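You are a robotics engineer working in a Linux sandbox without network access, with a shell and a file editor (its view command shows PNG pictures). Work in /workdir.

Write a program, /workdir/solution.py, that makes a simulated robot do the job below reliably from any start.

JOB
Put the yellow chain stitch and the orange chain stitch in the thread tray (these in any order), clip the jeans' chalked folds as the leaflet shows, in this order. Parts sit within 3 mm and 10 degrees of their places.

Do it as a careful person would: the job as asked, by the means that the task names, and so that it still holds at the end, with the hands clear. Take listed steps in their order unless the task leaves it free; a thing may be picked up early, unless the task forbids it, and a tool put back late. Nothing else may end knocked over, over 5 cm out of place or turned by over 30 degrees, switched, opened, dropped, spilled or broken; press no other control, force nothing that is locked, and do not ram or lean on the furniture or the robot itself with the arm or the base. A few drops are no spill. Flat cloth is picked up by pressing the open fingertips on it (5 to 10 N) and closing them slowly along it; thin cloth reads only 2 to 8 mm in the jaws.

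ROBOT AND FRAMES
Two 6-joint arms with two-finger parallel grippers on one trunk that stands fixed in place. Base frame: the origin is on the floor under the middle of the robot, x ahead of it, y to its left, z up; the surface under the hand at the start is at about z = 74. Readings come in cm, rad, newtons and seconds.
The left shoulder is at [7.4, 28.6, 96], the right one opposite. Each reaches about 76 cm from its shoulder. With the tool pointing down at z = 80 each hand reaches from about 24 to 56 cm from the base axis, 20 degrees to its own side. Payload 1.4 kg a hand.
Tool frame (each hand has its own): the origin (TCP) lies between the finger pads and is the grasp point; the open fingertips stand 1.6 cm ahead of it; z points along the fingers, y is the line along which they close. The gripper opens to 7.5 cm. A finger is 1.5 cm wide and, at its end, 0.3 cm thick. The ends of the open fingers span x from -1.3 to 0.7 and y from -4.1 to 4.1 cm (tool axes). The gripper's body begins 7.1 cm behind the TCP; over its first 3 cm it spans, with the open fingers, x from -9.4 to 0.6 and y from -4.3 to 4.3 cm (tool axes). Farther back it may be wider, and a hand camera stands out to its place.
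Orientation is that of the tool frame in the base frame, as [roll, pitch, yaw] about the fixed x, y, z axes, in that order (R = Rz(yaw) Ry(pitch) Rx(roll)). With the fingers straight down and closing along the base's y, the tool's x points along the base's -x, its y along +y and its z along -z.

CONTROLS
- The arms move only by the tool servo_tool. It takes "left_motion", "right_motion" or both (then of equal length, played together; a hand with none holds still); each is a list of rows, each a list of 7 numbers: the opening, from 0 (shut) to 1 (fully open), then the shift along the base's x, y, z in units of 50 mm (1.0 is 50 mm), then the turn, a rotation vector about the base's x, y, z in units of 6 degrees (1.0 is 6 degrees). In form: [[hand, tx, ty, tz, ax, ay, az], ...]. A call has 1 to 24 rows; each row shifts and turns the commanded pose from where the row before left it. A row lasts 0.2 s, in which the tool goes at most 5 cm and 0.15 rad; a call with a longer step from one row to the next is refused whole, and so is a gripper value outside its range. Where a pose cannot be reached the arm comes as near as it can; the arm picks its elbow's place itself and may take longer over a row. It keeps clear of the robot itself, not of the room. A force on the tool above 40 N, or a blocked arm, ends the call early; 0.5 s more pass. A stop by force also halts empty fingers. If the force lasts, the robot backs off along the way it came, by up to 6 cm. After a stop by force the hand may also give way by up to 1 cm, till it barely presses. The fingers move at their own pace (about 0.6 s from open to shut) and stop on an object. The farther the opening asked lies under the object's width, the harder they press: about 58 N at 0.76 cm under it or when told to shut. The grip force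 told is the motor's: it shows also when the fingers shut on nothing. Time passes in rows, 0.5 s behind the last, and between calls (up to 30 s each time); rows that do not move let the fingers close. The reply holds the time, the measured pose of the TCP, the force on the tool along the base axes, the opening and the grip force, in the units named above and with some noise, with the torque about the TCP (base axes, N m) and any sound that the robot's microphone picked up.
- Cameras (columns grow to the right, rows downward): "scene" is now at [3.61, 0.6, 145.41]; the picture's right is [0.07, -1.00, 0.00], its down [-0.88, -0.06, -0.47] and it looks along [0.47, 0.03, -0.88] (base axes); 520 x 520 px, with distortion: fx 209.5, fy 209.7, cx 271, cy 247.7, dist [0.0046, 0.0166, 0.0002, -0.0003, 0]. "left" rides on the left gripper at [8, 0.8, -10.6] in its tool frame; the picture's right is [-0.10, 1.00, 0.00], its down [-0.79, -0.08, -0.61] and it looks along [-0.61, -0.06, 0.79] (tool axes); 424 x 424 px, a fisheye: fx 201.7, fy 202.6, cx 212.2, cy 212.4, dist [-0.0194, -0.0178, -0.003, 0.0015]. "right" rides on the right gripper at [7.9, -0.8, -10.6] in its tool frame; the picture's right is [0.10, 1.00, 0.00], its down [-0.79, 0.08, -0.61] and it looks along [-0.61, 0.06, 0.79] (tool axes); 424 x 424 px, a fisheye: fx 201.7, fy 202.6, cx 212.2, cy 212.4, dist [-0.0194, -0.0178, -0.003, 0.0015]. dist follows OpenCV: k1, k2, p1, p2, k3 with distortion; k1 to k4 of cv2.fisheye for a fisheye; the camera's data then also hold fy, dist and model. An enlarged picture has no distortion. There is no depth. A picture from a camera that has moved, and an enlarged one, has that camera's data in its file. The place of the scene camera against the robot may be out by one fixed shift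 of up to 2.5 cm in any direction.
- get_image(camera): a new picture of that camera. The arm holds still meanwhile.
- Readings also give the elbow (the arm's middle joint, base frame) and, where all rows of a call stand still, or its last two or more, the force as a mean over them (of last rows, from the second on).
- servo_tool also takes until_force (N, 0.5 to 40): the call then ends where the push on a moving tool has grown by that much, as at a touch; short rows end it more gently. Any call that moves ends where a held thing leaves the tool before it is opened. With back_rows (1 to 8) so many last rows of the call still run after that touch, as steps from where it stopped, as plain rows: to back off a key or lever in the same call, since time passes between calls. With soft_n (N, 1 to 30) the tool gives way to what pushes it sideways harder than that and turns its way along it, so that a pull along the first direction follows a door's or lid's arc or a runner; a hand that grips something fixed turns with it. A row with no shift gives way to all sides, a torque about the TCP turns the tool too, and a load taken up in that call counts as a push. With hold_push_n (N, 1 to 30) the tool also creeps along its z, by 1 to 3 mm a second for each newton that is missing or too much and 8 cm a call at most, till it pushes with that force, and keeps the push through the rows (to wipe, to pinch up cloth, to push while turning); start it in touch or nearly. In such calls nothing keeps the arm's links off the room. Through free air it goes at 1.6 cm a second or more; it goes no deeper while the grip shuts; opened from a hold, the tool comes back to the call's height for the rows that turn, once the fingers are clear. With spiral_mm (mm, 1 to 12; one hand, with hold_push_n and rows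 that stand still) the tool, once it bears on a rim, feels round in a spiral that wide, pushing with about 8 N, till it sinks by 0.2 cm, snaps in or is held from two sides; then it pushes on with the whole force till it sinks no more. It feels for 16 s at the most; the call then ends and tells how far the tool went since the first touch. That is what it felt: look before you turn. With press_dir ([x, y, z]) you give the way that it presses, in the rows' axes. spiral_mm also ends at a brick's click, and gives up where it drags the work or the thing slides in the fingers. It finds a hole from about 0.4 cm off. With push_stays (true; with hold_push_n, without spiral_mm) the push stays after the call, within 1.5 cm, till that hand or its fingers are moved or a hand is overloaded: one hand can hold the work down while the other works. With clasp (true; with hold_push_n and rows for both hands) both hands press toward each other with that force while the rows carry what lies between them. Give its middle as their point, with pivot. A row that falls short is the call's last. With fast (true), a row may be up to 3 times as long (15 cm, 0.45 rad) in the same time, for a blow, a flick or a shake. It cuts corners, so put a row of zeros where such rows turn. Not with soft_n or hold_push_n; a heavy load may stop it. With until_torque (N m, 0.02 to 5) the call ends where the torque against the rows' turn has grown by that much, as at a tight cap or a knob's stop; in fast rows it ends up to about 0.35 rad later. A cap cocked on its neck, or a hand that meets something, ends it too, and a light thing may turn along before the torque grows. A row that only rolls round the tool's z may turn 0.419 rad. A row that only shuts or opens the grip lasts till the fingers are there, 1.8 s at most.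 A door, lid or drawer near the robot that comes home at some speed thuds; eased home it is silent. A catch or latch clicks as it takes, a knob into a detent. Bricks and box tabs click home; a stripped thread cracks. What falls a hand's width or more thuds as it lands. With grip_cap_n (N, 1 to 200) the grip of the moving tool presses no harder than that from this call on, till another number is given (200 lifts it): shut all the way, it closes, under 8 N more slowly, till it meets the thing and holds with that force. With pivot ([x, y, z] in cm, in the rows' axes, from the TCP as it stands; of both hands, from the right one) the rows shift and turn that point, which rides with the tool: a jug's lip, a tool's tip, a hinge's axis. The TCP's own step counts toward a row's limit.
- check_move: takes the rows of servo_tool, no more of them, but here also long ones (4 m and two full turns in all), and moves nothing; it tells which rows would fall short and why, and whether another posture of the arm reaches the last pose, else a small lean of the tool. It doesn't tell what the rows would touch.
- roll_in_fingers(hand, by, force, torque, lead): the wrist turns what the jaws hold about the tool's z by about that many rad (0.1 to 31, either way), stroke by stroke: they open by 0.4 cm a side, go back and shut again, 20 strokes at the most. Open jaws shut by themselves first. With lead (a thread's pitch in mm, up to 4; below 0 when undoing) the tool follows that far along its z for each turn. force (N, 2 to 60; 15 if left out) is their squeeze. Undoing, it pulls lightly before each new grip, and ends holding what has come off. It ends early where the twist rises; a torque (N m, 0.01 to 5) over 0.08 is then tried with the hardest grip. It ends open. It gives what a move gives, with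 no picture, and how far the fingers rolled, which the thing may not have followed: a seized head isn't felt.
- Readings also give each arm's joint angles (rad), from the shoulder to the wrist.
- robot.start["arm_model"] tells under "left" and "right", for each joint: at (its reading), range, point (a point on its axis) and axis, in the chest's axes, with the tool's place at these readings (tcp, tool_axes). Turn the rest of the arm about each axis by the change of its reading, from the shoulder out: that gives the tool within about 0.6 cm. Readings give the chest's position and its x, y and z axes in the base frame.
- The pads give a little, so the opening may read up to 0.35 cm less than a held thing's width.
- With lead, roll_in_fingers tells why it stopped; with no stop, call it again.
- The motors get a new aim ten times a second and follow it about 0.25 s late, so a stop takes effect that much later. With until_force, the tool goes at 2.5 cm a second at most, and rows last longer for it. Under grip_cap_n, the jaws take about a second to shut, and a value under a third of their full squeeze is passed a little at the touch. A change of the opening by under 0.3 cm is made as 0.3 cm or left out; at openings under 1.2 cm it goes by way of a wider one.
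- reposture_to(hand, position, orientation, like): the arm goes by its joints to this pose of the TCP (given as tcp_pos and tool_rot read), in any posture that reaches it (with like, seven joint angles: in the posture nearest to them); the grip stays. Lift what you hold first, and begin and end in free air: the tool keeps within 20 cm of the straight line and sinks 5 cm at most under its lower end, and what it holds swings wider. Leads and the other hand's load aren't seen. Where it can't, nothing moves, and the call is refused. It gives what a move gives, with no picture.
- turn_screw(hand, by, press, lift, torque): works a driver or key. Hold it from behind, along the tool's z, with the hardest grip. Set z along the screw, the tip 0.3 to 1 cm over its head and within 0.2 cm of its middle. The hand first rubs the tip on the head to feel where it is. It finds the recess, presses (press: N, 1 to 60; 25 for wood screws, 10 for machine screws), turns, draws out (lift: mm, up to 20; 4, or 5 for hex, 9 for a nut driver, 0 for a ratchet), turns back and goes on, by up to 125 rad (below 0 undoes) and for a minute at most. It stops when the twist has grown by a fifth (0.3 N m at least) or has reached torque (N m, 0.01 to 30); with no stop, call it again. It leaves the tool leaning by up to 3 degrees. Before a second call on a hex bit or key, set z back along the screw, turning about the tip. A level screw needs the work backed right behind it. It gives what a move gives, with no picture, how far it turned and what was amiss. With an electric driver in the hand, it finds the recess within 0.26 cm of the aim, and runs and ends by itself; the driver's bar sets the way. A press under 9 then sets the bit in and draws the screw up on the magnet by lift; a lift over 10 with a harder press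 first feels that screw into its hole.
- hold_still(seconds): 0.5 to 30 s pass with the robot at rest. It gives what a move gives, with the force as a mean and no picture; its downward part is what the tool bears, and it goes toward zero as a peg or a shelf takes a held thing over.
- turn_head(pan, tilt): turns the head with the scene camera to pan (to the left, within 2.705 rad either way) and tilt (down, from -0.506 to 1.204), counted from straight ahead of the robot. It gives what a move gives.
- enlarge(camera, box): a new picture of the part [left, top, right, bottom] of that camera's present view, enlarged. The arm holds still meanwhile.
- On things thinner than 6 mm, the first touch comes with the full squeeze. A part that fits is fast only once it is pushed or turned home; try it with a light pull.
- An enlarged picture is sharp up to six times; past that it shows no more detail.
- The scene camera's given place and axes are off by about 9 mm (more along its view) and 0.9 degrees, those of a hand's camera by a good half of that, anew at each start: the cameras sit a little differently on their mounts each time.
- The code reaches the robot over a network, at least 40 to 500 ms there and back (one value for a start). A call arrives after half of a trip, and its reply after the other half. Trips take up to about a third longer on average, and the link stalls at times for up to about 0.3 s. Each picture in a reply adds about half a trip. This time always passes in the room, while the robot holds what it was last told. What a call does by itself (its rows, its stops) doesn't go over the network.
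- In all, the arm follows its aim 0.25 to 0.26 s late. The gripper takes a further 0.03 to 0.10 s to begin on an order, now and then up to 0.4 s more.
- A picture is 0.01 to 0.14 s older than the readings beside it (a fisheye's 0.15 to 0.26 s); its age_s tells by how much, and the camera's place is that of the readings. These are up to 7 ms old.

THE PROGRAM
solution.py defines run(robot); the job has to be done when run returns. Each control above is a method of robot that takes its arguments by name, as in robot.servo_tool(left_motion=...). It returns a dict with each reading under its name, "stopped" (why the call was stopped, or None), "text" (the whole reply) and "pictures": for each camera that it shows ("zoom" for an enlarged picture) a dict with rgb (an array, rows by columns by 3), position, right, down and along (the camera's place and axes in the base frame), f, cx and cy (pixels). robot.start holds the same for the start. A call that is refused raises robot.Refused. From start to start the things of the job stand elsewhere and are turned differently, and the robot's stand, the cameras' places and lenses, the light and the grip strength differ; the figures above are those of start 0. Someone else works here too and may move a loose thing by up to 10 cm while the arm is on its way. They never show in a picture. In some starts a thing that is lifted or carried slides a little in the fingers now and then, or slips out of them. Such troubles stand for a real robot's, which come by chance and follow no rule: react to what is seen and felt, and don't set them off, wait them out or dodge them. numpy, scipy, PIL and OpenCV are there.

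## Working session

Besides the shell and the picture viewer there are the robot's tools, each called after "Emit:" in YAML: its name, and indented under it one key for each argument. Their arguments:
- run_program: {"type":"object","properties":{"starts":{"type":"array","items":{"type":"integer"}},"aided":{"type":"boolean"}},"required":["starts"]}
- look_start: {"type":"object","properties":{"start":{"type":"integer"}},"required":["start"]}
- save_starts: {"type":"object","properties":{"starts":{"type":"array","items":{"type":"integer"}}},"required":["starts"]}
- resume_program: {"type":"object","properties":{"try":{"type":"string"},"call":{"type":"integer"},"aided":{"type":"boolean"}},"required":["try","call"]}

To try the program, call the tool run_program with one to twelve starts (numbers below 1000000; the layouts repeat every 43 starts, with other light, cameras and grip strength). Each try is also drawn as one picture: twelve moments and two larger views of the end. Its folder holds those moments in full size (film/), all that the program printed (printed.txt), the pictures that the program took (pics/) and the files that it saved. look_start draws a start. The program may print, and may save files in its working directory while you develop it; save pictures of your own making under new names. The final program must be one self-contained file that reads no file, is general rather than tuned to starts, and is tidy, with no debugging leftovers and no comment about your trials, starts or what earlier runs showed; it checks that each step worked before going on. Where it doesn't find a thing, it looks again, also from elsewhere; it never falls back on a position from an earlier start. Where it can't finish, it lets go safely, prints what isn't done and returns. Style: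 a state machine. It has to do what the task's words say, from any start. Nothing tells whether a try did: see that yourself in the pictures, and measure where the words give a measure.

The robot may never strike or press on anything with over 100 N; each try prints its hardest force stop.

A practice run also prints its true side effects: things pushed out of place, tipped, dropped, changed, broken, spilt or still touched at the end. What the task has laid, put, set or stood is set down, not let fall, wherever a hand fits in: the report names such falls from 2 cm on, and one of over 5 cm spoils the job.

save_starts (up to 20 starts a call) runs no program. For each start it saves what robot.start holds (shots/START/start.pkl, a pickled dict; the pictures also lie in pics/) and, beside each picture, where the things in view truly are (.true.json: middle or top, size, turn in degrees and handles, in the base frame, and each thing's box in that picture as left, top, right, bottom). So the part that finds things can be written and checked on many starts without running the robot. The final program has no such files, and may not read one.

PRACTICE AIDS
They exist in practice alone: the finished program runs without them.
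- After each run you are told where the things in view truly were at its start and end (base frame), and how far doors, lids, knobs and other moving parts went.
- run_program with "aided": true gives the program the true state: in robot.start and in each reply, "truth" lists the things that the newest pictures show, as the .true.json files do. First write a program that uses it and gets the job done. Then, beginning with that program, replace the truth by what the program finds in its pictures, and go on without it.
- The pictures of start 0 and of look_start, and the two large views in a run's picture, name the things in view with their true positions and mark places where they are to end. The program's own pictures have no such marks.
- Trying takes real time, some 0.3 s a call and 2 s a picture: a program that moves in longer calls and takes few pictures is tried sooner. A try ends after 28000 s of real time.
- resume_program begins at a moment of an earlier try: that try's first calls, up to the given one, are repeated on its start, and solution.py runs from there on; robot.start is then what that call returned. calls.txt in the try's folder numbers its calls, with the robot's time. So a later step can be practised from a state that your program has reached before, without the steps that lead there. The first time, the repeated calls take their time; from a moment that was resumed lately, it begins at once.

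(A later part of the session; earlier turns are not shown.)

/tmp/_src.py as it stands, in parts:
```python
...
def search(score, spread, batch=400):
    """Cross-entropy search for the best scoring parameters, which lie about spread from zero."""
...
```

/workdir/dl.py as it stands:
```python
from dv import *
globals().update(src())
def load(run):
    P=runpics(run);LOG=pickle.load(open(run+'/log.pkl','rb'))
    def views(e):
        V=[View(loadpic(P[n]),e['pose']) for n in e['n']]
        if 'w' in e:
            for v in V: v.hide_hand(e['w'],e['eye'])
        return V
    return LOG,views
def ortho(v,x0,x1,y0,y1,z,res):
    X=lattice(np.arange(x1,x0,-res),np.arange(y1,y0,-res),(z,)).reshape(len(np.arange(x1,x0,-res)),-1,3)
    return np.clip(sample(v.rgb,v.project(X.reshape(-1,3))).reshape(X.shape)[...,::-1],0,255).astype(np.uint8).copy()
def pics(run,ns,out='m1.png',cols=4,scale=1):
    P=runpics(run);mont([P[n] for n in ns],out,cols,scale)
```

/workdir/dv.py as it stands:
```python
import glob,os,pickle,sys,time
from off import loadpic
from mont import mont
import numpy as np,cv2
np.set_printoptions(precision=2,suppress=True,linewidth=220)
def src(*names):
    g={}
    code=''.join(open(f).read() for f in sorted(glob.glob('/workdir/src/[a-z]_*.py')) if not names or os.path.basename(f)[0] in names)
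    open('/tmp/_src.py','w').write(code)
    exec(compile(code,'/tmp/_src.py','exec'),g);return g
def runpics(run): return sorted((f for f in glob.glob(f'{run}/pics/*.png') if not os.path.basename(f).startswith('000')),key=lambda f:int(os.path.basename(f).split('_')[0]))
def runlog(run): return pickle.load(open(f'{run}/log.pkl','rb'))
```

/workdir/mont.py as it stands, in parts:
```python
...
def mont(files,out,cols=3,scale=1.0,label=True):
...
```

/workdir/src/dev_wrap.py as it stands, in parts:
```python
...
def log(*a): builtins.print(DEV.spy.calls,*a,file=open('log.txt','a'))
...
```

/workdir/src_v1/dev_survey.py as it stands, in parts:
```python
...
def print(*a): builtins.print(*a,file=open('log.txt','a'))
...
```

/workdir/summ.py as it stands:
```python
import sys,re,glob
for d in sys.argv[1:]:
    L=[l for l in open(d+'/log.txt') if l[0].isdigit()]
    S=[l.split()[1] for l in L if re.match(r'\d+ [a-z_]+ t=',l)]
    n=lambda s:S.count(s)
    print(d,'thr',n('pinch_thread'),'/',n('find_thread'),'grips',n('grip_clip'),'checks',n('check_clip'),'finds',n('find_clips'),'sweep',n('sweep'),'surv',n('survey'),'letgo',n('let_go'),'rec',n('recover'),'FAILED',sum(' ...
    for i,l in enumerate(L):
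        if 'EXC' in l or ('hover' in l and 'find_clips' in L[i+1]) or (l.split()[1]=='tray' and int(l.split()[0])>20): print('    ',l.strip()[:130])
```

Emit:
run_program:
  starts: [43,44,45,46,47,48,49,50]
  aided: true

```text
start 43: the program ran to its end; ended at 1082 s after 729 calls; force stops 0; side effects: none; picture: runs/027_start43/film.png
truly, at the start (base frame, cm): yellow chain stitch middle [39.1, 11.1, 77.5]; tray top [40.5, 36.0, 75.3], turned 0.0 degrees; red fold clip middle [30.5, -19.0, 77.2], turned 0.0 degrees; red fold clip middle [35.5, -19.0, 77.2], turned 0.0 degrees; red fold clip middle [40.5, -19.0, 77.2], turned 0.0 degrees; red fold clip middle [45.5, -19.0, 77.2], turned 0.0 degrees; red fold clip middle [50.5, -19.0, 77.2], turned 0.0 degrees; green dart clip middle [36.1, -32.9, 74.6], turned 22.0 degrees; green dart clip middle [27.4, -29.3, 76.7], turned 57.0 degrees; green dart clip middle [37.9, -23.7, 76.7], turned -175.0 degrees; green dart clip middle [39.3, -34.8, 75.8], turned -157.0 degrees; jeans on the padded form middle [40.5, 4.5, 77.2], turned -90.0 degrees; unpicking board middle [40.5, 6.0, 75.0], turned -90.0 degrees; thread tray middle [40.5, 36.0, 76.0], turned 0.0 degrees
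truly, at the end (base frame, cm): yellow chain stitch middle [39.4, 38.3, 75.4]; tray top [40.5, 36.0, 75.3], turned 0.0 degrees; orange chain stitch middle [39.8, 37.4, 75.4]; red fold clip middle [40.5, 18.1, 80.0], turned 90.0 degrees; red fold clip middle [40.6, 5.3, 80.0], turned -90.0 degrees; red fold clip middle [40.6, 9.7, 80.0], turned 90.0 degrees; red fold clip middle [40.6, 1.1, 80.0], turned 90.0 degrees; red fold clip middle [40.5, 13.9, 80.0], turned 90.0 degrees; green dart clip middle [32.8, 13.3, 79.5], turned 90.0 degrees; green dart clip middle [32.7, 18.2, 79.5], turned 90.0 degrees; green dart clip middle [48.4, 18.3, 79.5], turned -90.0 degrees; green dart clip middle [48.4, 13.3, 79.5], turned -90.0 degrees; thread tray middle [40.5, 36.0, 76.0], turned 0.0 degrees

start 44: the program ran to its end; ended at 878 s after 641 calls; force stops 0; side effects: none; picture: runs/027_start44/film.png
truly, at the start (base frame, cm): tray top [50.5, 21.0, 75.3], turned 0.0 degrees; red fold clip middle [40.5, -34.0, 77.2], turned 0.0 degrees; red fold clip middle [45.5, -34.0, 77.2], turned 0.0 degrees; red fold clip middle [50.5, -34.0, 77.2], turned 0.0 degrees; red fold clip middle [55.5, -34.0, 77.2], turned 0.0 degrees; red fold clip middle [60.5, -34.0, 77.2], turned 0.0 degrees; green dart clip middle [46.8, -48.7, 75.8], turned -22.0 degrees; green dart clip middle [52.9, -38.4, 76.7], turned 166.0 degrees; green dart clip middle [41.1, -50.4, 75.8], turned -2.0 degrees; green dart clip middle [59.8, -47.9, 74.6], turned -53.0 degrees; jeans on the padded form middle [50.5, -10.5, 77.2], turned -90.0 degrees; unpicking board middle [50.5, -9.0, 75.0], turned -90.0 degrees; thread tray middle [50.5, 21.0, 76.0], turned 0.0 degrees
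truly, at the end (base frame, cm): yellow chain stitch middle [50.1, 23.0, 75.4]; tray top [50.5, 21.0, 75.3], turned 0.0 degrees; orange chain stitch middle [51.4, 21.4, 75.4]; red fold clip middle [50.5, -5.4, 80.0], turned 90.0 degrees; red fold clip middle [50.5, -1.1, 80.0], turned 91.0 degrees; red fold clip middle [50.5, 3.2, 80.0], turned 90.0 degrees; red fold clip middle [50.5, -9.5, 80.0], turned 91.0 degrees; red fold clip middle [50.5, -13.7, 80.0], turned -91.0 degrees; green dart clip middle [58.3, -1.6, 79.5], turned -90.0 degrees; green dart clip middle [42.7, 3.3, 79.5], turned -90.0 degrees; green dart clip middle [58.3, 3.4, 79.5], turned 90.0 degrees; green dart clip middle [42.8, -1.6, 79.5], turned -90.0 degrees; thread tray middle [50.5, 21.0, 76.0], turned 0.0 degrees

start 45: the program ran to its end; ended at 1036 s after 662 calls; force stops 0; side effects: none; picture: runs/027_start45/film.png
truly, at the start (base frame, cm): yellow chain stitch middle [44.1, 1.1, 77.5]; tray top [45.5, 26.0, 75.3], turned 0.0 degrees; red fold clip middle [35.5, -29.0, 77.2], turned 0.0 degrees; red fold clip middle [40.5, -29.0, 77.2], turned 0.0 degrees; red fold clip middle [45.5, -29.0, 77.2], turned 0.0 degrees; red fold clip middle [50.5, -29.0, 77.2], turned 0.0 degrees; red fold clip middle [55.5, -29.0, 77.2], turned 0.0 degrees; green dart clip middle [34.4, -42.1, 75.8], turned -72.0 degrees; green dart clip middle [44.2, -50.4, 75.8], turned -91.0 degrees; green dart clip middle [40.1, -48.8, 75.8], turned 152.0 degrees; green dart clip middle [47.9, -42.9, 74.6], turned 176.0 degrees; jeans on the padded form middle [45.5, -5.5, 77.2], turned -90.0 degrees; unpicking board middle [45.5, -4.0, 75.0], turned -90.0 degrees; thread tray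 middle [45.5, 26.0, 76.0], turned 0.0 degrees
truly, at the end (base frame, cm): yellow chain stitch middle [46.6, 28.2, 75.4]; tray top [45.5, 26.0, 75.3], turned 0.0 degrees; orange chain stitch middle [40.1, 24.6, 75.4]; red fold clip middle [45.5, -4.5, 80.0], turned 90.0 degrees; red fold clip middle [45.5, 4.0, 80.0], turned 90.0 degrees; red fold clip middle [45.5, -8.8, 80.0], turned -90.0 degrees; red fold clip middle [45.5, 8.1, 80.0], turned 90.0 degrees; red fold clip middle [45.5, -0.3, 80.0], turned 90.0 degrees; green dart clip middle [53.3, 3.4, 79.5], turned 90.0 degrees; green dart clip middle [53.3, 8.3, 79.5], turned -90.0 degrees; green dart clip middle [37.7, 8.3, 79.5], turned 90.0 degrees; green dart clip middle [37.7, 3.5, 79.5], turned -90.0 degrees; thread tray middle [45.5, 26.0, 76.0], turned 0.0 degrees

start 46: the program ran to its end; ended at 988 s after 530 calls; force stops 0; side effects: none; picture: runs/027_start46/film.png
truly, at the start (base frame, cm): tray top [45.5, 31.0, 75.3], turned 0.0 degrees; red fold clip middle [35.5, -24.0, 77.2], turned 0.0 degrees; red fold clip middle [40.5, -24.0, 77.2], turned 0.0 degrees; red fold clip middle [45.5, -24.0, 77.2], turned 0.0 degrees; red fold clip middle [50.5, -24.0, 77.2], turned 0.0 degrees; red fold clip middle [55.5, -24.0, 77.2], turned 0.0 degrees; green dart clip middle [30.5, -30.5, 76.7], turned -110.0 degrees; green dart clip middle [55.6, -28.2, 76.7], turned 43.0 degrees; green dart clip middle [30.3, -35.8, 76.7], turned -18.0 degrees; green dart clip middle [33.9, -28.4, 76.7], turned -52.0 degrees; jeans on the padded form middle [45.5, -0.5, 77.2], turned -90.0 degrees; unpicking board middle [45.5, 1.0, 75.0], turned -90.0 degrees; thread tray middle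 [45.5, 31.0, 76.0], turned 0.0 degrees
truly, at the end (base frame, cm): yellow chain stitch middle [44.5, 33.4, 75.4]; tray top [45.5, 31.0, 75.3], turned 0.0 degrees; orange chain stitch middle [44.4, 32.4, 75.4]; red fold clip middle [45.5, 0.3, 80.0], turned -90.0 degrees; red fold clip middle [45.5, 13.1, 80.0], turned 90.0 degrees; red fold clip middle [45.7, -11.6, 76.6], turned -163.0 degrees; red fold clip middle [45.5, 4.7, 80.0], turned 90.0 degrees; red fold clip middle [45.5, 9.0, 80.0], turned 90.0 degrees; green dart clip middle [30.5, -30.5, 76.7], turned -110.0 degrees; green dart clip middle [55.6, -28.2, 76.7], turned 43.0 degrees; green dart clip middle [30.3, -35.8, 76.7], turned -18.0 degrees; green dart clip middle [33.9, -28.4, 76.7], turned -52.0 degrees; thread tray middle [45.5, 31.0, 76.0], turned 0.0 degrees
Stopping: could not clip mark 5
Not done: no red clip sits right at the mark at x = 0.0, y = -4.8 cm.
Not done: no green clip sits right at the mark at x = 7.8, y = 12.2 cm.
Not done: no green clip sits right at the mark at x = 7.8, y = 7.3 cm.
Not done: no green clip sits right at the mark at x = -7.8, y = 12.2 cm.
Not done: no green clip sits right at the mark at x = -7.8, y = 7.3 cm.

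start 47: the program ran to its end; ended at 1131 s after 701 calls; force stops 0; side effects: none; picture: runs/027_start47/film.png
truly, at the start (base frame, cm): tray top [50.5, 26.0, 75.3], turned 0.0 degrees; red fold clip middle [40.5, -29.0, 77.2], turned 0.0 degrees; red fold clip middle [45.5, -29.0, 77.2], turned 0.0 degrees; red fold clip middle [50.5, -29.0, 77.2], turned 0.0 degrees; red fold clip middle [55.5, -29.0, 77.2], turned 0.0 degrees; red fold clip middle [60.5, -29.0, 77.2], turned 0.0 degrees; green dart clip middle [57.4, -39.3, 76.7], turned 180.0 degrees; green dart clip middle [39.8, -37.9, 76.7], turned 113.0 degrees; green dart clip middle [53.8, -32.0, 76.7], turned -170.0 degrees; green dart clip middle [55.6, -43.7, 75.8], turned -133.0 degrees; jeans on the padded form middle [50.5, -5.5, 77.2], turned -90.0 degrees; unpicking board middle [50.5, -4.0, 75.0], turned -90.0 degrees; thread tray middle [50.5, 26.0, 76.0], turned 0.0 degrees
truly, at the end (base frame, cm): yellow chain stitch middle [48.5, 27.6, 75.4]; tray top [50.5, 26.0, 75.3], turned 0.0 degrees; orange chain stitch middle [49.2, 25.3, 75.4]; red fold clip middle [50.5, -0.3, 80.0], turned 90.0 degrees; red fold clip middle [50.5, 3.9, 80.0], turned 90.0 degrees; red fold clip middle [50.5, 8.2, 80.0], turned 90.0 degrees; red fold clip middle [50.6, -4.4, 80.0], turned 90.0 degrees; red fold clip middle [50.5, -8.8, 80.0], turned -90.0 degrees; green dart clip middle [42.7, 8.3, 79.5], turned -89.0 degrees; green dart clip middle [58.4, 8.3, 79.5], turned -90.0 degrees; green dart clip middle [58.4, 3.3, 79.5], turned -90.0 degrees; green dart clip middle [42.8, 3.4, 79.5], turned -90.0 degrees; thread tray middle [50.5, 26.0, 76.0], turned 0.0 degrees

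start 48: the program ran to its end; ended at 744 s after 548 calls; force stops 0; side effects: none; picture: runs/027_start48/film.png
truly, at the start (base frame, cm): tray top [45.5, 21.0, 75.3], turned 0.0 degrees; red fold clip middle [35.5, -34.0, 77.2], turned 0.0 degrees; red fold clip middle [40.5, -34.0, 77.2], turned 0.0 degrees; red fold clip middle [45.5, -34.0, 77.2], turned 0.0 degrees; red fold clip middle [50.5, -34.0, 77.2], turned 0.0 degrees; red fold clip middle [55.5, -34.0, 77.2], turned 0.0 degrees; green dart clip middle [33.4, -43.8, 76.7], turned -9.0 degrees; green dart clip middle [57.6, -39.5, 76.7], turned -166.0 degrees; green dart clip middle [52.2, -44.5, 76.7], turned 118.0 degrees; green dart clip middle [52.2, -53.4, 75.8], turned 45.0 degrees; jeans on the padded form middle [45.5, -10.5, 77.2], turned -90.0 degrees; unpicking board middle [45.5, -9.0, 75.0], turned -90.0 degrees; thread tray middle [45.5, 21.0, 76.0], turned 0.0 degrees
truly, at the end (base frame, cm): yellow chain stitch middle [43.6, 23.7, 75.4]; tray top [45.5, 21.0, 75.3], turned 0.0 degrees; orange chain stitch middle [45.1, 22.6, 75.4]; red fold clip middle [45.5, -13.7, 80.0], turned 90.0 degrees; red fold clip middle [45.5, -1.0, 80.0], turned 90.0 degrees; red fold clip middle [45.5, 3.2, 80.0], turned 90.0 degrees; red fold clip middle [45.5, -5.3, 80.0], turned 90.0 degrees; red fold clip middle [45.5, -9.5, 80.0], turned 90.0 degrees; green dart clip middle [53.3, -1.5, 79.5], turned -90.0 degrees; green dart clip middle [37.7, 3.2, 79.5], turned -90.0 degrees; green dart clip middle [53.3, 3.4, 79.5], turned 90.0 degrees; green dart clip middle [37.7, -1.5, 79.5], turned 90.0 degrees; thread tray middle [45.5, 21.0, 76.0], turned 0.0 degrees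; jeans on the padded form middle [45.5, -10.5, 77.2], turned -90.0 degrees

start 49: the program ran to its end; ended at 1041 s after 567 calls; force stops 0; side effects: none; picture: runs/027_start49/film.png
truly, at the start (base frame, cm): yellow chain stitch middle [34.1, -3.9, 77.5]; tray top [35.5, 21.0, 75.3], turned 0.0 degrees; orange chain stitch middle [36.9, -3.9, 77.5]; red fold clip middle [25.5, -34.0, 77.2], turned 0.0 degrees; red fold clip middle [30.5, -34.0, 77.2], turned 0.0 degrees; red fold clip middle [35.5, -34.0, 77.2], turned 0.0 degrees; red fold clip middle [40.5, -34.0, 77.2], turned 0.0 degrees; red fold clip middle [45.5, -34.0, 77.2], turned 0.0 degrees; green dart clip middle [21.4, -42.8, 76.7], turned 14.0 degrees; green dart clip middle [33.9, -48.6, 74.6], turned 66.0 degrees; green dart clip middle [48.5, -36.6, 76.7], turned 65.0 degrees; green dart clip middle [38.3, -38.8, 76.7], turned -10.0 degrees; jeans on the padded form middle [35.5, -10.5, 77.2], turned -90.0 degrees; unpicking board middle [35.5, -9.0, 75.0], turned -90.0 degrees; thread tray middle [35.5, 21.0, 76.0], turned 0.0 degrees; taking-in leaflet middle [66.2, -15.9, 87.3], turned -92.0 degrees
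truly, at the end (base frame, cm): yellow chain stitch middle [34.9, 22.9, 75.4]; tray top [35.5, 21.0, 75.3], turned 0.0 degrees; orange chain stitch middle [35.1, 19.4, 75.4]; red fold clip middle [35.5, -5.3, 80.0], turned 90.0 degrees; red fold clip middle [35.5, -1.2, 80.0], turned 90.0 degrees; red fold clip middle [35.4, -25.9, 75.5], turned 173.0 degrees; red fold clip middle [35.6, -9.5, 80.0], turned -90.0 degrees; red fold clip middle [35.5, 3.1, 80.0], turned 90.0 degrees; green dart clip middle [21.4, -42.8, 76.7], turned 14.0 degrees; green dart clip middle [33.9, -48.6, 74.6], turned 66.0 degrees; green dart clip middle [48.5, -36.6, 76.7], turned 65.0 degrees; green dart clip middle [38.3, -38.8, 76.7], turned -10.0 degrees; thread tray middle [35.5, 21.0, 76.0], turned 0.0 degrees; small blue jeans middle [59.9, 43.4, 77.0], its own corners (two of the hem, then the upper outer ends) [[59.2, 44.5, 74.2], [51.6, 43.7, 74.6], [49.6, 38.0, 75.6], [59.3, 49.3, 80.1]], the middle of its top edge [60.2, 42.1, 77.6], 22% lying open; jeans on the padded form middle [35.5, -10.5, 77.2], turned -90.0 degrees; unpicking board middle [35.5, -9.0, 75.0], turned -90.0 degrees
Stopping: could not clip mark 5
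Not done: no red clip sits right at the mark at x = 0.0, y = -4.8 cm.
Not done: no green clip sits right at the mark at x = 7.8, y = 12.2 cm.
Not done: no green clip sits right at the mark at x = 7.8, y = 7.3 cm.
Not done: no green clip sits right at the mark at x = -7.8, y = 12.2 cm.
Not done: no green clip sits right at the mark at x = -7.8, y = 7.3 cm.

start 50: the program ran to its end; ended at 1272 s after 760 calls; force stops 0; side effects: none; picture: runs/027_start50/film.png
truly, at the start (base frame, cm): tray top [45.5, 31.0, 75.3], turned 0.0 degrees; red fold clip middle [35.5, -24.0, 77.2], turned 0.0 degrees; red fold clip middle [40.5, -24.0, 77.2], turned 0.0 degrees; red fold clip middle [45.5, -24.0, 77.2], turned 0.0 degrees; red fold clip middle [50.5, -24.0, 77.2], turned 0.0 degrees; red fold clip middle [55.5, -24.0, 77.2], turned 0.0 degrees; green dart clip middle [46.5, -27.6, 76.7], turned -147.0 degrees; green dart clip middle [43.8, -35.3, 76.7], turned -44.0 degrees; green dart clip middle [56.7, -33.0, 76.7], turned -20.0 degrees; green dart clip middle [54.9, -43.3, 75.8], turned 172.0 degrees; jeans on the padded form middle [45.5, -0.5, 77.2], turned -90.0 degrees; unpicking board middle [45.5, 1.0, 75.0], turned -90.0 degrees; thread tray middle [45.5, 31.0, 76.0], turned 0.0 degrees
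truly, at the end (base frame, cm): yellow chain stitch middle [45.1, 33.1, 75.4]; tray top [45.5, 31.0, 75.3], turned 0.0 degrees; orange chain stitch middle [45.2, 31.9, 75.4]; red fold clip middle [45.5, 0.5, 80.0], turned 90.0 degrees; red fold clip middle [45.5, 4.7, 80.0], turned 90.0 degrees; red fold clip middle [45.5, 13.0, 80.0], turned 90.0 degrees; red fold clip middle [45.5, -3.8, 80.0], turned -90.0 degrees; red fold clip middle [45.5, 8.9, 80.0], turned 90.0 degrees; green dart clip middle [53.3, 8.4, 79.5], turned -90.0 degrees; green dart clip middle [53.3, 13.2, 79.5], turned 90.0 degrees; green dart clip middle [37.7, 8.2, 79.5], turned 90.0 degrees; green dart clip middle [37.7, 13.3, 79.5], turned -89.0 degrees; thread tray middle [45.5, 31.0, 76.0], turned 0.0 degrees
```

```bash
cd /workdir && python summ.py runs/027_start* | grep -v injected; for s in 43 44 45 46 47 48 49 50; do echo == $s; grep -A9 "DROP" runs/027_start$s/log.txt | grep -v shift | grep "DROP\|unseen" | cut -c1-150; done; grep -v "shift\|look " runs/027_start46/log.txt | tail -75 | cut -c1-150 | head -50
```

```text
runs/027_start43 thr 2 / 5 grips 17 checks 14 finds 4 sweep 0 surv 1 letgo 3 rec 3 FAILED 3 trays 1 729 END t=1080 cpu 115
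runs/027_start44 thr 2 / 5 grips 14 checks 12 finds 3 sweep 0 surv 1 letgo 2 rec 3 FAILED 2 trays 1 641 END t=877 cpu 96
runs/027_start45 thr 2 / 5 grips 15 checks 12 finds 4 sweep 0 surv 1 letgo 3 rec 3 FAILED 3 trays 1 662 END t=1033 cpu 96
runs/027_start46 thr 2 / 5 grips 9 checks 6 finds 16 sweep 0 surv 1 letgo 3 rec 3 FAILED 2 trays 1 530 END t=988 cpu 181
     529   EXC Stuck('could not clip mark 5')
runs/027_start47 thr 2 / 5 grips 16 checks 13 finds 4 sweep 0 surv 1 letgo 3 rec 3 FAILED 0 trays 1 701 END t=1128 cpu 112
runs/027_start48 thr 2 / 5 grips 12 checks 9 finds 4 sweep 0 surv 1 letgo 3 rec 3 FAILED 1 trays 1 548 END t=742 cpu 66
runs/027_start49 thr 2 / 5 grips 10 checks 7 finds 16 sweep 0 surv 1 letgo 3 rec 3 FAILED 1 trays 1 567 END t=1041 cpu 176
     566   EXC Stuck('could not clip mark 5')
runs/027_start50 thr 2 / 5 grips 18 checks 15 finds 4 sweep 0 surv 1 letgo 3 rec 3 FAILED 0 trays 1 760 END t=1268 cpu 119
== 43
224   DROP at [  5.72 -21.3   83.41] red
233   unseen red [  8.46 -20.37  75.65] L-162n m0.78 TRUE [  8.2 -20.4  75.6] yaw -159 tilt 90
233   unseen green [ -1.13 -40.71  75.8 ] S-139/0 m0.56 TRUE [ -1.2 -40.8  75.8] yaw -157 tilt 0
289   DROP at [ 0.59 -8.1  84.94] red
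299   unseen red [-1.83 -8.87 78.25] L173w m0.95 TRUE [-1.9 -8.8 78.4] yaw 86 tilt 90
299   unseen green [ -1.13 -40.69  75.8 ] S-140/0 m0.56 TRUE [ -1.2 -40.8  75.8] yaw -157 tilt 0
454   DROP at [ -4.83 -11.57  82.66] red
464   unseen red [ -4.99 -11.66  80.  ] S118/0 m0.95 TRUE [ -5.  -11.7  80. ] yaw 115 tilt 0
464   unseen green [ -1.13 -40.7   75.8 ] S-140/0 m0.57 TRUE [ -1.2 -40.8  75.8] yaw -157 tilt 0
== 44
307   DROP at [  8.87 -23.02  82.78] red
316   unseen red [  6.41 -23.15  75.65] L-173n m0.95 TRUE [  6.4 -23.1  75.6] yaw 179 tilt 90
316   unseen green [ -2.62 -40.87  74.65] L135n m0.66 TRUE [ -3.7 -39.7  75.8] yaw -22 tilt 0
403   DROP at [-10.19  -1.3   80.44] green
440   DROP at [-9.46  1.59 85.29] green
450   unseen green [-9.59  1.43 79.5 ] S-145/0 m0.90 TRUE [-9.6  1.4 79.5] yaw 35 tilt 0
== 45
204   DROP at [  2.32 -19.27  84.48] red
213   unseen red [ -0.2  -20.24  75.65] L-159n m0.79 TRUE [ -0.3 -20.3  75.6] yaw -162 tilt 90
368   DROP at [-0.12 -4.93 83.03] red
378   unseen red [ 0.02 -5.03 80.  ] S84/0 m0.98 TRUE [ 0. -5. 80.] yaw -90 tilt 0
476   DROP at [  6.9  -32.67  83.74] green
485   unseen green [  4.28 -34.43  75.55] L-134n m0.82 TRUE [  4.3 -34.4  75.5] yaw 49 tilt 90
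== 46
144   DROP at [ 5.13 -8.35 85.08] red
154   unseen red [  0.93 -12.18  75.65] L-122n m0.99 TRUE [  0.1 -12.3  76.8] yaw -166 tilt 126
290   DROP at [ -8.47 -23.36  83.58] red
299   unseen red [-12.17 -24.15  75.65] L-172n m0.83 TRUE [-12.2 -24.2  75.6] yaw -173 tilt 90
345   DROP at [-13.04 -11.81  82.03] red
354   unseen red [-12.73 -11.85  78.45] L-27n m0.98 TRUE [-12.8 -11.9  78.4] yaw -117 tilt 90
== 47
227   DROP at [ 0.13  3.45 84.13] red
237   unseen red [ 0.07  3.34 80.  ] S89/0 m0.97 TRUE [ 0.   3.4 80. ] yaw 90 tilt 0
327   DROP at [  4.57 -12.61  83.58] red
336   unseen red [ -3.06 -20.46  75.45] L52w m0.92 TRUE [ -3.1 -20.5  75.5] yaw -40 tilt 90
420   DROP at [ -5.84 -12.65  84.1 ] red
429   unseen red [ -5.89 -12.76  80.  ] S66/0 m0.98 TRUE [ -5.9 -12.8  80. ] yaw -116 tilt 0
== 48
229   DROP at [ 3.04 -3.84 83.94] red
238   unseen red [ 3.03 -3.88 80.  ] S71/0 m0.96 TRUE [ 3.  -3.9 80. ] yaw 67 tilt 0
331   DROP at [ -4.73 -19.04  83.68] red
340   unseen red [ -4.15 -19.11  75.45] L-43w m0.95 TRUE [ -4.7 -19.   77.2] yaw 37 tilt 0
460   DROP at [-7.78 12.27 85.01] green
470   unseen green [-7.75 12.33 79.5 ] S90/0 m0.92 TRUE [-7.8 12.3 79.5] yaw -90 tilt 0
== 49
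183   DROP at [ 0.47  7.   84.03] red
193   unseen red [ 3.39  6.15 78.25] L-16w m0.94 TRUE [ 3.3  6.2 78.4] yaw 74 tilt 94
207   DROP at [  3.77 -14.77  83.52] red
216   unseen red [ -0.16 -16.84  75.45] L-93w m0.91 TRUE [ -0.1 -16.9  75.5] yaw 173 tilt 90
230   DROP at [ 0.22  7.35 83.96] red
240   unseen red [-0.03  7.51 80.  ] S94/0 m0.99 TRUE [ 0.   7.5 80. ] yaw 90 tilt 0
== 50
187   DROP at [-0.15 12.07 83.67] red
197   unseen red [ 0.1  12.06 80.  ] S94/0 m0.98 TRUE [ 0. 12. 80.] yaw 90 tilt 0
249   DROP at [ 0.46  7.19 83.7 ] red
259   unseen red [ 3.11  7.24 78.25] L1w m0.92 TRUE [ 3.2  7.2 78.4] yaw 91 tilt 94
420   DROP at [-12.08  -8.22  82.  ] red
429   unseen red [-12.64  -7.66  78.25] L-147w m0.94 TRUE [-12.7  -7.7  78.3] yaw -57 tilt 90
456 find_clips t=781
460   overview [177, 178, 179]
460   unseen red [  0.77 -12.4   75.65] L-98n m0.98 TRUE [  0.2 -12.6  76.6] yaw -163 tilt 118
460 inspect_clips t=791
464   best 1 red [  0.95 -12.29  75.45] L-100w m0.90 TRUE [  0.2 -12.6  76.6] yaw -163 tilt 118
464 inspect_clips t=802
464 choose_clip t=802
464   grasp left [  1.7  -12.85  75.45] h116 t-0 w 1.1 cost inf cpu 3.9
464 find_clips t=802
468   overview [182, 183, 184]
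468   unseen red [  0.78 -12.41  75.65] L-98n m0.97 TRUE [  0.2 -12.6  76.6] yaw -163 tilt 118
468 inspect_clips t=812
472   best 1 red [  0.95 -12.31  75.45] L-100w m0.90 TRUE [  0.2 -12.6  76.6] yaw -163 tilt 118
472 inspect_clips t=824
472 choose_clip t=824
472   grasp left [  1.7  -12.86  75.45] h116 t-0 w 1.1 cost inf cpu 4.0
472 find_clips t=824
476   overview [187, 188, 189]
476   unseen red [  0.79 -12.41  75.65] L-98n m0.98 TRUE [  0.2 -12.6  76.6] yaw -163 tilt 118
476 inspect_clips t=834
480   best 1 red [  0.96 -12.29  75.45] L-100w m0.89 TRUE [  0.2 -12.6  76.6] yaw -163 tilt 118
480 inspect_clips t=845
480 choose_clip t=845
480   grasp left [  1.7  -12.85  75.45] h116 t-0 w 1.1 cost inf cpu 4.1
480 find_clips t=845
484   overview [192, 193, 194]
484   unseen red [  0.78 -12.4   75.65] L-98n m0.98 TRUE [  0.2 -12.6  76.6] yaw -163 tilt 118
484 inspect_clips t=856
488   best 1 red [  0.94 -12.29  75.45] L-99w m0.90 TRUE [  0.2 -12.6  76.6] yaw -163 tilt 118
488 inspect_clips t=867
488 choose_clip t=867
488   grasp left [  1.69 -12.85  75.45] h117 t-0 w 1.1 cost inf cpu 3.9
488 find_clips t=867
492   overview [197, 198, 199]
492   unseen red [  0.78 -12.41  75.65] L-98n m0.98 TRUE [  0.2 -12.6  76.6] yaw -163 tilt 118
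492 inspect_clips t=878
497   best 1 red [  0.98 -12.3   75.45] L-101w m0.90 TRUE [  0.2 -12.6  76.6] yaw -163 tilt 118
497   best 4 red [  0.54 -12.25  75.65] L-91n m0.88 TRUE [  0.2 -12.6  76.6] yaw -163 tilt 118
497 inspect_clips t=890
497 choose_clip t=890
497   grasp left [  0.53 -12.67  74.82] h89 t36 w 1.1 cost inf cpu 4.5
497 find_clips t=890
501   overview [202, 203, 204]
501   unseen red [  0.78 -12.4   75.65] L-98n m0.98 TRUE [  0.2 -12.6  76.6] yaw -163 tilt 118
501 inspect_clips t=903
505   best 1 red [  0.93 -12.29  75.45] L-99w m0.90 TRUE [  0.2 -12.6  76.6] yaw -163 tilt 118
505 inspect_clips t=914
505 choose_clip t=914
505   grasp left [  1.69 -12.85  75.45] h117 t-0 w 1.1 cost inf cpu 4.5
505 find_clips t=914
```

```bash
cd /workdir && grep -v "shift" runs/027_start49/log.txt | tail -75 | cut -c1-150 | head -40; for s in 43 44 45 46 47 48 49 50; do echo == $s; grep "DROP\|unseen\| best" runs/027_start$s/log.txt | awk '$1>175' | cut -c1-130 | head -14; done
```

```text
501   grasp left [  0.59 -17.42  75.45] h121 t-0 w 1.1 cost inf cpu 4.2
501 find_clips t=877
505   overview [196, 197, 198]
505   unseen red [ -0.16 -16.84  75.45] L-93w m0.91 TRUE [ -0.1 -16.9  75.5] yaw 173 tilt 90
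505 inspect_clips t=887
509   look right pics [199, 200] OK pred [-0.01  0.02  0.02 -0.   -0.05  0.06] tries 1
509   best 1 red [ -0.2  -16.92  75.45] L-95w m0.93 TRUE [ -0.1 -16.9  75.5] yaw 173 tilt 90
509 inspect_clips t=897
509 choose_clip t=897
509   grasp left [  0.6  -17.41  75.45] h121 t-0 w 1.1 cost inf cpu 4.4
509 find_clips t=897
513   overview [201, 202, 203]
513   unseen red [ -0.16 -16.84  75.45] L-93w m0.91 TRUE [ -0.1 -16.9  75.5] yaw 173 tilt 90
513 inspect_clips t=906
517   look right pics [204, 205] OK pred [-0.02  0.01 -0.01  0.01  0.02 -0.1 ] tries 1
517   best 1 red [ -0.2  -16.93  75.45] L-95w m0.92 TRUE [ -0.1 -16.9  75.5] yaw 173 tilt 90
517 inspect_clips t=916
517 choose_clip t=916
517   grasp left [  0.59 -17.42  75.45] h121 t-0 w 1.1 cost inf cpu 4.2
517 find_clips t=916
521   overview [206, 207, 208]
521   unseen red [ -0.16 -16.84  75.45] L-93w m0.91 TRUE [ -0.1 -16.9  75.5] yaw 173 tilt 90
521 inspect_clips t=926
525   look right pics [209, 210] OK pred [ 0.   -0.01  0.   -0.08  0.01 -0.06] tries 1
525   best 1 red [ -0.2  -16.92  75.45] L-95w m0.92 TRUE [ -0.1 -16.9  75.5] yaw 173 tilt 90
525 inspect_clips t=936
525 choose_clip t=936
525   grasp left [  0.59 -17.42  75.45] h121 t-0 w 1.1 cost inf cpu 4.0
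525 find_clips t=936
529   overview [211, 212, 213]
529   unseen red [ -0.16 -16.84  75.45] L-92w m0.91 TRUE [ -0.1 -16.9  75.5] yaw 173 tilt 90
529 inspect_clips t=946
533   look right pics [214, 215] OK pred [ 0.01  0.01 -0.01  0.12  0.02  0.11] tries 1
533   best 1 red [ -0.2  -16.92  75.45] L-95w m0.92 TRUE [ -0.1 -16.9  75.5] yaw 173 tilt 90
533 inspect_clips t=956
533 choose_clip t=956
533   grasp left [  0.59 -17.41  75.45] h121 t-0 w 1.1 cost inf cpu 4.3
533 find_clips t=956
537   overview [216, 217, 218]
537   unseen red [ -0.17 -16.84  75.45] L-92w m0.91 TRUE [ -0.1 -16.9  75.5] yaw 173 tilt 90
== 43
224   DROP at [  5.72 -21.3   83.41] red
233   unseen red [  8.46 -20.37  75.65] L-162n m0.78 TRUE [  8.2 -20.4  75.6] yaw -159 tilt 90
233   unseen green [ -1.13 -40.71  75.8 ] S-139/0 m0.56 TRUE [ -1.2 -40.8  75.8] yaw -157 tilt 0
237   best 1 red [  8.09 -20.41  75.65] L19n m0.94 TRUE [  8.2 -20.4  75.6] yaw -159 tilt 90
237   best 4 red [  8.15 -20.42  75.65] L18n m0.81 TRUE [  8.2 -20.4  75.6] yaw -159 tilt 90
242   best 1 green [ -1.29 -40.75  75.8 ] S25/0 m0.90 TRUE [ -1.2 -40.8  75.8] yaw -157 tilt 0
289   DROP at [ 0.59 -8.1  84.94] red
299   unseen red [-1.83 -8.87 78.25] L173w m0.95 TRUE [-1.9 -8.8 78.4] yaw 86 tilt 90
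299   unseen green [ -1.13 -40.69  75.8 ] S-140/0 m0.56 TRUE [ -1.2 -40.8  75.8] yaw -157 tilt 0
304   best 1 red [-1.86 -8.79 78.25] L176w m0.81 TRUE [-1.9 -8.8 78.4] yaw 86 tilt 90
304   best 4 red [-1.82 -8.81 78.25] L176w m0.87 TRUE [-1.9 -8.8 78.4] yaw 86 tilt 90
308   best 1 green [ -1.27 -40.74  75.8 ] S25/0 m0.88 TRUE [ -1.2 -40.8  75.8] yaw -157 tilt 0
454   DROP at [ -4.83 -11.57  82.66] red
464   unseen red [ -4.99 -11.66  80.  ] S118/0 m0.95 TRUE [ -5.  -11.7  80. ] yaw 115 tilt 0
== 44
307   DROP at [  8.87 -23.02  82.78] red
316   unseen red [  6.41 -23.15  75.65] L-173n m0.95 TRUE [  6.4 -23.1  75.6] yaw 179 tilt 90
316   unseen green [ -2.62 -40.87  74.65] L135n m0.66 TRUE [ -3.7 -39.7  75.8] yaw -22 tilt 0
321   best 1 red [  6.38 -23.13  75.65] L-173n m0.96 TRUE [  6.4 -23.1  75.6] yaw 179 tilt 90
325   best 1 green [ -3.72 -39.63  75.8 ] S156/0 m0.79 TRUE [ -3.7 -39.7  75.8] yaw -22 tilt 0
325   best 4 green [ -3.68 -39.64  75.8 ] S144/0 m0.69 TRUE [ -3.7 -39.7  75.8] yaw -22 tilt 0
403   DROP at [-10.19  -1.3   80.44] green
440   DROP at [-9.46  1.59 85.29] green
450   unseen green [-9.59  1.43 79.5 ] S-145/0 m0.90 TRUE [-9.6  1.4 79.5] yaw 35 tilt 0
454   best 1 green [-9.69  1.37 79.5 ] S36/0 m0.98 TRUE [-9.6  1.4 79.5] yaw 35 tilt 0
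== 45
204   DROP at [  2.32 -19.27  84.48] red
213   unseen red [ -0.2  -20.24  75.65] L-159n m0.79 TRUE [ -0.3 -20.3  75.6] yaw -162 tilt 90
217   best 1 red [ -0.42 -20.29  75.65] L-158n m0.87 TRUE [ -0.3 -20.3  75.6] yaw -162 tilt 90
368   DROP at [-0.12 -4.93 83.03] red
378   unseen red [ 0.02 -5.03 80.  ] S84/0 m0.98 TRUE [ 0. -5. 80.] yaw -90 tilt 0
383   best 1 red [-0.07 -5.   80.  ] S89/0 m0.95 TRUE [ 0. -5. 80.] yaw -90 tilt 0
476   DROP at [  6.9  -32.67  83.74] green
485   unseen green [  4.28 -34.43  75.55] L-134n m0.82 TRUE [  4.3 -34.4  75.5] yaw 49 tilt 90
490   best 1 green [  4.21 -34.41  75.55] L-132n m0.94 TRUE [  4.3 -34.4  75.5] yaw 49 tilt 90
== 46
290   DROP at [ -8.47 -23.36  83.58] red
299   unseen red [-12.17 -24.15  75.65] L-172n m0.83 TRUE [-12.2 -24.2  75.6] yaw -173 tilt 90
303   best 1 red [-12.36 -24.16  75.65] L-169n m0.77 TRUE [-12.2 -24.2  75.6] yaw -173 tilt 90
303   best 4 red [-12.14 -24.13  75.65] L-171n m0.84 TRUE [-12.2 -24.2  75.6] yaw -173 tilt 90
345   DROP at [-13.04 -11.81  82.03] red
354   unseen red [-12.73 -11.85  78.45] L-27n m0.98 TRUE [-12.8 -11.9  78.4] yaw -117 tilt 90
358   best 1 red [-12.78 -11.84  78.45] L-27n m0.96 TRUE [-12.8 -11.9  78.4] yaw -117 tilt 90
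436   unseen red [  0.79 -12.41  75.65] L-98n m0.98 TRUE [  0.2 -12.6  76.6] yaw -163 tilt 118
440   best 1 red [  0.93 -12.29  75.45] L-99w m0.90 TRUE [  0.2 -12.6  76.6] yaw -163 tilt 118
444   unseen red [  0.79 -12.41  75.65] L-98n m0.98 TRUE [  0.2 -12.6  76.6] yaw -163 tilt 118
448   best 1 red [  0.96 -12.3   75.45] L-100w m0.90 TRUE [  0.2 -12.6  76.6] yaw -163 tilt 118
452   unseen red [  0.78 -12.41  75.65] L-98n m0.98 TRUE [  0.2 -12.6  76.6] yaw -163 tilt 118
456   best 1 red [  0.95 -12.3   75.45] L-100w m0.90 TRUE [  0.2 -12.6  76.6] yaw -163 tilt 118
460   unseen red [  0.77 -12.4   75.65] L-98n m0.98 TRUE [  0.2 -12.6  76.6] yaw -163 tilt 118
== 47
227   DROP at [ 0.13  3.45 84.13] red
237   unseen red [ 0.07  3.34 80.  ] S89/0 m0.97 TRUE [ 0.   3.4 80. ] yaw 90 tilt 0
243   best 1 red [ 0.03  3.33 80.  ] S90/0 m0.95 TRUE [ 0.   3.4 80. ] yaw 90 tilt 0
327   DROP at [  4.57 -12.61  83.58] red
336   unseen red [ -3.06 -20.46  75.45] L52w m0.92 TRUE [ -3.1 -20.5  75.5] yaw -40 tilt 90
341   best 1 red [ -3.25 -20.67  75.45] L49w m0.83 TRUE [ -3.1 -20.5  75.5] yaw -40 tilt 90
341   best 4 red [ -3.09 -20.5   75.45] L50w m0.91 TRUE [ -3.1 -20.5  75.5] yaw -40 tilt 90
420   DROP at [ -5.84 -12.65  84.1 ] red
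429   unseen red [ -5.89 -12.76  80.  ] S66/0 m0.98 TRUE [ -5.9 -12.8  80. ] yaw -116 tilt 0
433   best 1 red [ -5.99 -12.77  80.  ] S61/0 m0.98 TRUE [ -5.9 -12.8  80. ] yaw -116 tilt 0
== 48
229   DROP at [ 3.04 -3.84 83.94] red
238   unseen red [ 3.03 -3.88 80.  ] S71/0 m0.96 TRUE [ 3.  -3.9 80. ] yaw 67 tilt 0
243   best 1 red [ 2.91 -3.91 80.  ] S63/0 m0.95 TRUE [ 3.  -3.9 80. ] yaw 67 tilt 0
331   DROP at [ -4.73 -19.04  83.68] red
340   unseen red [ -4.15 -19.11  75.45] L-43w m0.95 TRUE [ -4.7 -19.   77.2] yaw 37 tilt 0
344   best 1 red [ -4.78 -18.98  77.2 ] S38/0 m0.98 TRUE [ -4.7 -19.   77.2] yaw 37 tilt 0
344   best 4 red [ -4.67 -18.88  77.2 ] S40/0 m0.90 TRUE [ -4.7 -19.   77.2] yaw 37 tilt 0
460   DROP at [-7.78 12.27 85.01] green
470   unseen green [-7.75 12.33 79.5 ] S90/0 m0.92 TRUE [-7.8 12.3 79.5] yaw -90 tilt 0
475   best 1 green [-7.8  12.29 79.5 ] S91/0 m0.93 TRUE [-7.8 12.3 79.5] yaw -90 tilt 0
== 49
183   DROP at [ 0.47  7.   84.03] red
193   unseen red [ 3.39  6.15 78.25] L-16w m0.94 TRUE [ 3.3  6.2 78.4] yaw 74 tilt 94
198   best 1 red [ 3.36  6.18 78.25] L-18w m0.93 TRUE [ 3.3  6.2 78.4] yaw 74 tilt 94
207   DROP at [  3.77 -14.77  83.52] red
216   unseen red [ -0.16 -16.84  75.45] L-93w m0.91 TRUE [ -0.1 -16.9  75.5] yaw 173 tilt 90
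220   best 1 red [ -0.2  -16.92  75.45] L-95w m0.92 TRUE [ -0.1 -16.9  75.5] yaw 173 tilt 90
230   DROP at [ 0.22  7.35 83.96] red
240   unseen red [-0.03  7.51 80.  ] S94/0 m0.99 TRUE [ 0.   7.5 80. ] yaw 90 tilt 0
245   best 1 red [-0.05  7.44 80.  ] S89/0 m0.97 TRUE [ 0.   7.5 80. ] yaw 90 tilt 0
473   unseen red [ -0.16 -16.84  75.45] L-93w m0.91 TRUE [ -0.1 -16.9  75.5] yaw 173 tilt 90
477   best 1 red [ -0.19 -16.92  75.45] L-95w m0.92 TRUE [ -0.1 -16.9  75.5] yaw 173 tilt 90
481   unseen red [ -0.16 -16.84  75.45] L-93w m0.91 TRUE [ -0.1 -16.9  75.5] yaw 173 tilt 90
485   best 1 red [ -0.2  -16.92  75.45] L-95w m0.92 TRUE [ -0.1 -16.9  75.5] yaw 173 tilt 90
489   unseen red [ -0.16 -16.84  75.45] L-93w m0.91 TRUE [ -0.1 -16.9  75.5] yaw 173 tilt 90
== 50
187   DROP at [-0.15 12.07 83.67] red
197   unseen red [ 0.1  12.06 80.  ] S94/0 m0.98 TRUE [ 0. 12. 80.] yaw 90 tilt 0
201   best 1 red [-0.   11.96 80.  ] S92/0 m0.96 TRUE [ 0. 12. 80.] yaw 90 tilt 0
249   DROP at [ 0.46  7.19 83.7 ] red
259   unseen red [ 3.11  7.24 78.25] L1w m0.92 TRUE [ 3.2  7.2 78.4] yaw 91 tilt 94
264   best 1 red [ 3.09  7.25 78.25] L-0w m0.90 TRUE [ 3.2  7.2 78.4] yaw 91 tilt 94
420   DROP at [-12.08  -8.22  82.  ] red
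429   unseen red [-12.64  -7.66  78.25] L-147w m0.94 TRUE [-12.7  -7.7  78.3] yaw -57 tilt 90
433   best 1 red [-12.78  -7.71  78.25] L-147w m0.93 TRUE [-12.7  -7.7  78.3] yaw -57 tilt 90
```

```bash
cd /workdir && cat > t39.py <<'E'
import pickle,glob,numpy as np,os
for d in sorted(glob.glob('runs/02[2-7]_start*')):
    if not os.path.exists(d+'/log.pkl'): continue
    try: L=pickle.load(open(d+'/log.pkl','rb'))
    except Exception as e:
        import dl,__main__,sys
        print(d,'unreadable',repr(e)[:60]);continue
    first={};out=[]
    for e in L:
        for t in e['truth'] or []:
            pass
    print(d,len(L),[ (k) for k in L[0]['truth'][0]] if L[0]['truth'] else None);break
E
python t39.py; grep -B12 -A14 "left the tool" runs/026_start12/log.txt | grep -v shift | cut -c1-170 | sed -n 8,34p; python - <<'E'
from dl import *
pics('runs/027_start49',[199,200,197,196],cols=4)
P=runpics('runs/027_start46')
import re
l=[x for x in open('runs/027_start46/log.txt') if ' look ' in x][-1];n=[int(k) for k in re.search(r'\[(.*?)\]',l).group(1).split(',')]
Q=runpics('runs/027_start49')
mont([Q[199],Q[200],P[n[0]],P[n[1]]],'m1.png',4,1)
E
```

```text
runs/022_start1 122 ['name', 'centre', 'corners', 'top_z']
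235   hover red [ -0.13 -24.93  77.2 ] S4/0 m0.94 TRUE [  0.  -25.   77.2] yaw 0 tilt 0
235 grip_clip t=397
238   grip 0 -> 1.07 [ -0.44 -24.97  79.3 ] h4 t18
238 carry_clip t=402
239    !! stopped in row 5 (right hand): the held thing left the tool; the commanded pose is now the measured one ['stopped in row 5 (right hand): the held thing left the
241   EXC Blocked('stopped in row 5 (right hand): the held thing left the tool; the commanded pose is now the measured one')
241 recover t=407
241 let_go t=407
242   grip 1.4 -> 1.4 [ -0.62 -25.01  82.91] h4 t17
243 find_clips t=410
247   overview [92, 93, 94]
247   unseen red [ -0.29 -24.95  77.2 ] S-6/0 m0.90 TRUE [ -0.2 -25.   77.2] yaw 0 tilt 0
247 inspect_clips t=415
251   look right pics [95, 96] OK pred [-0.03 -0.03  0.01 -0.16 -0.05 -0.18] tries 1
251   best 1 red [ -0.3  -24.92  77.2 ] S5/0 m0.93 TRUE [ -0.2 -25.   77.2] yaw 0 tilt 0
251 inspect_clips t=426
251 choose_clip t=426
251   grasp right [ -0.55 -24.94  79.43] h5 t18 w 1.1 cost 4.2 cpu 12.7
251 reach_clip t=426
255   look right pics [97, 98] OK pred [0.   0.02 0.01 0.11 0.05 0.14] tries 1
```

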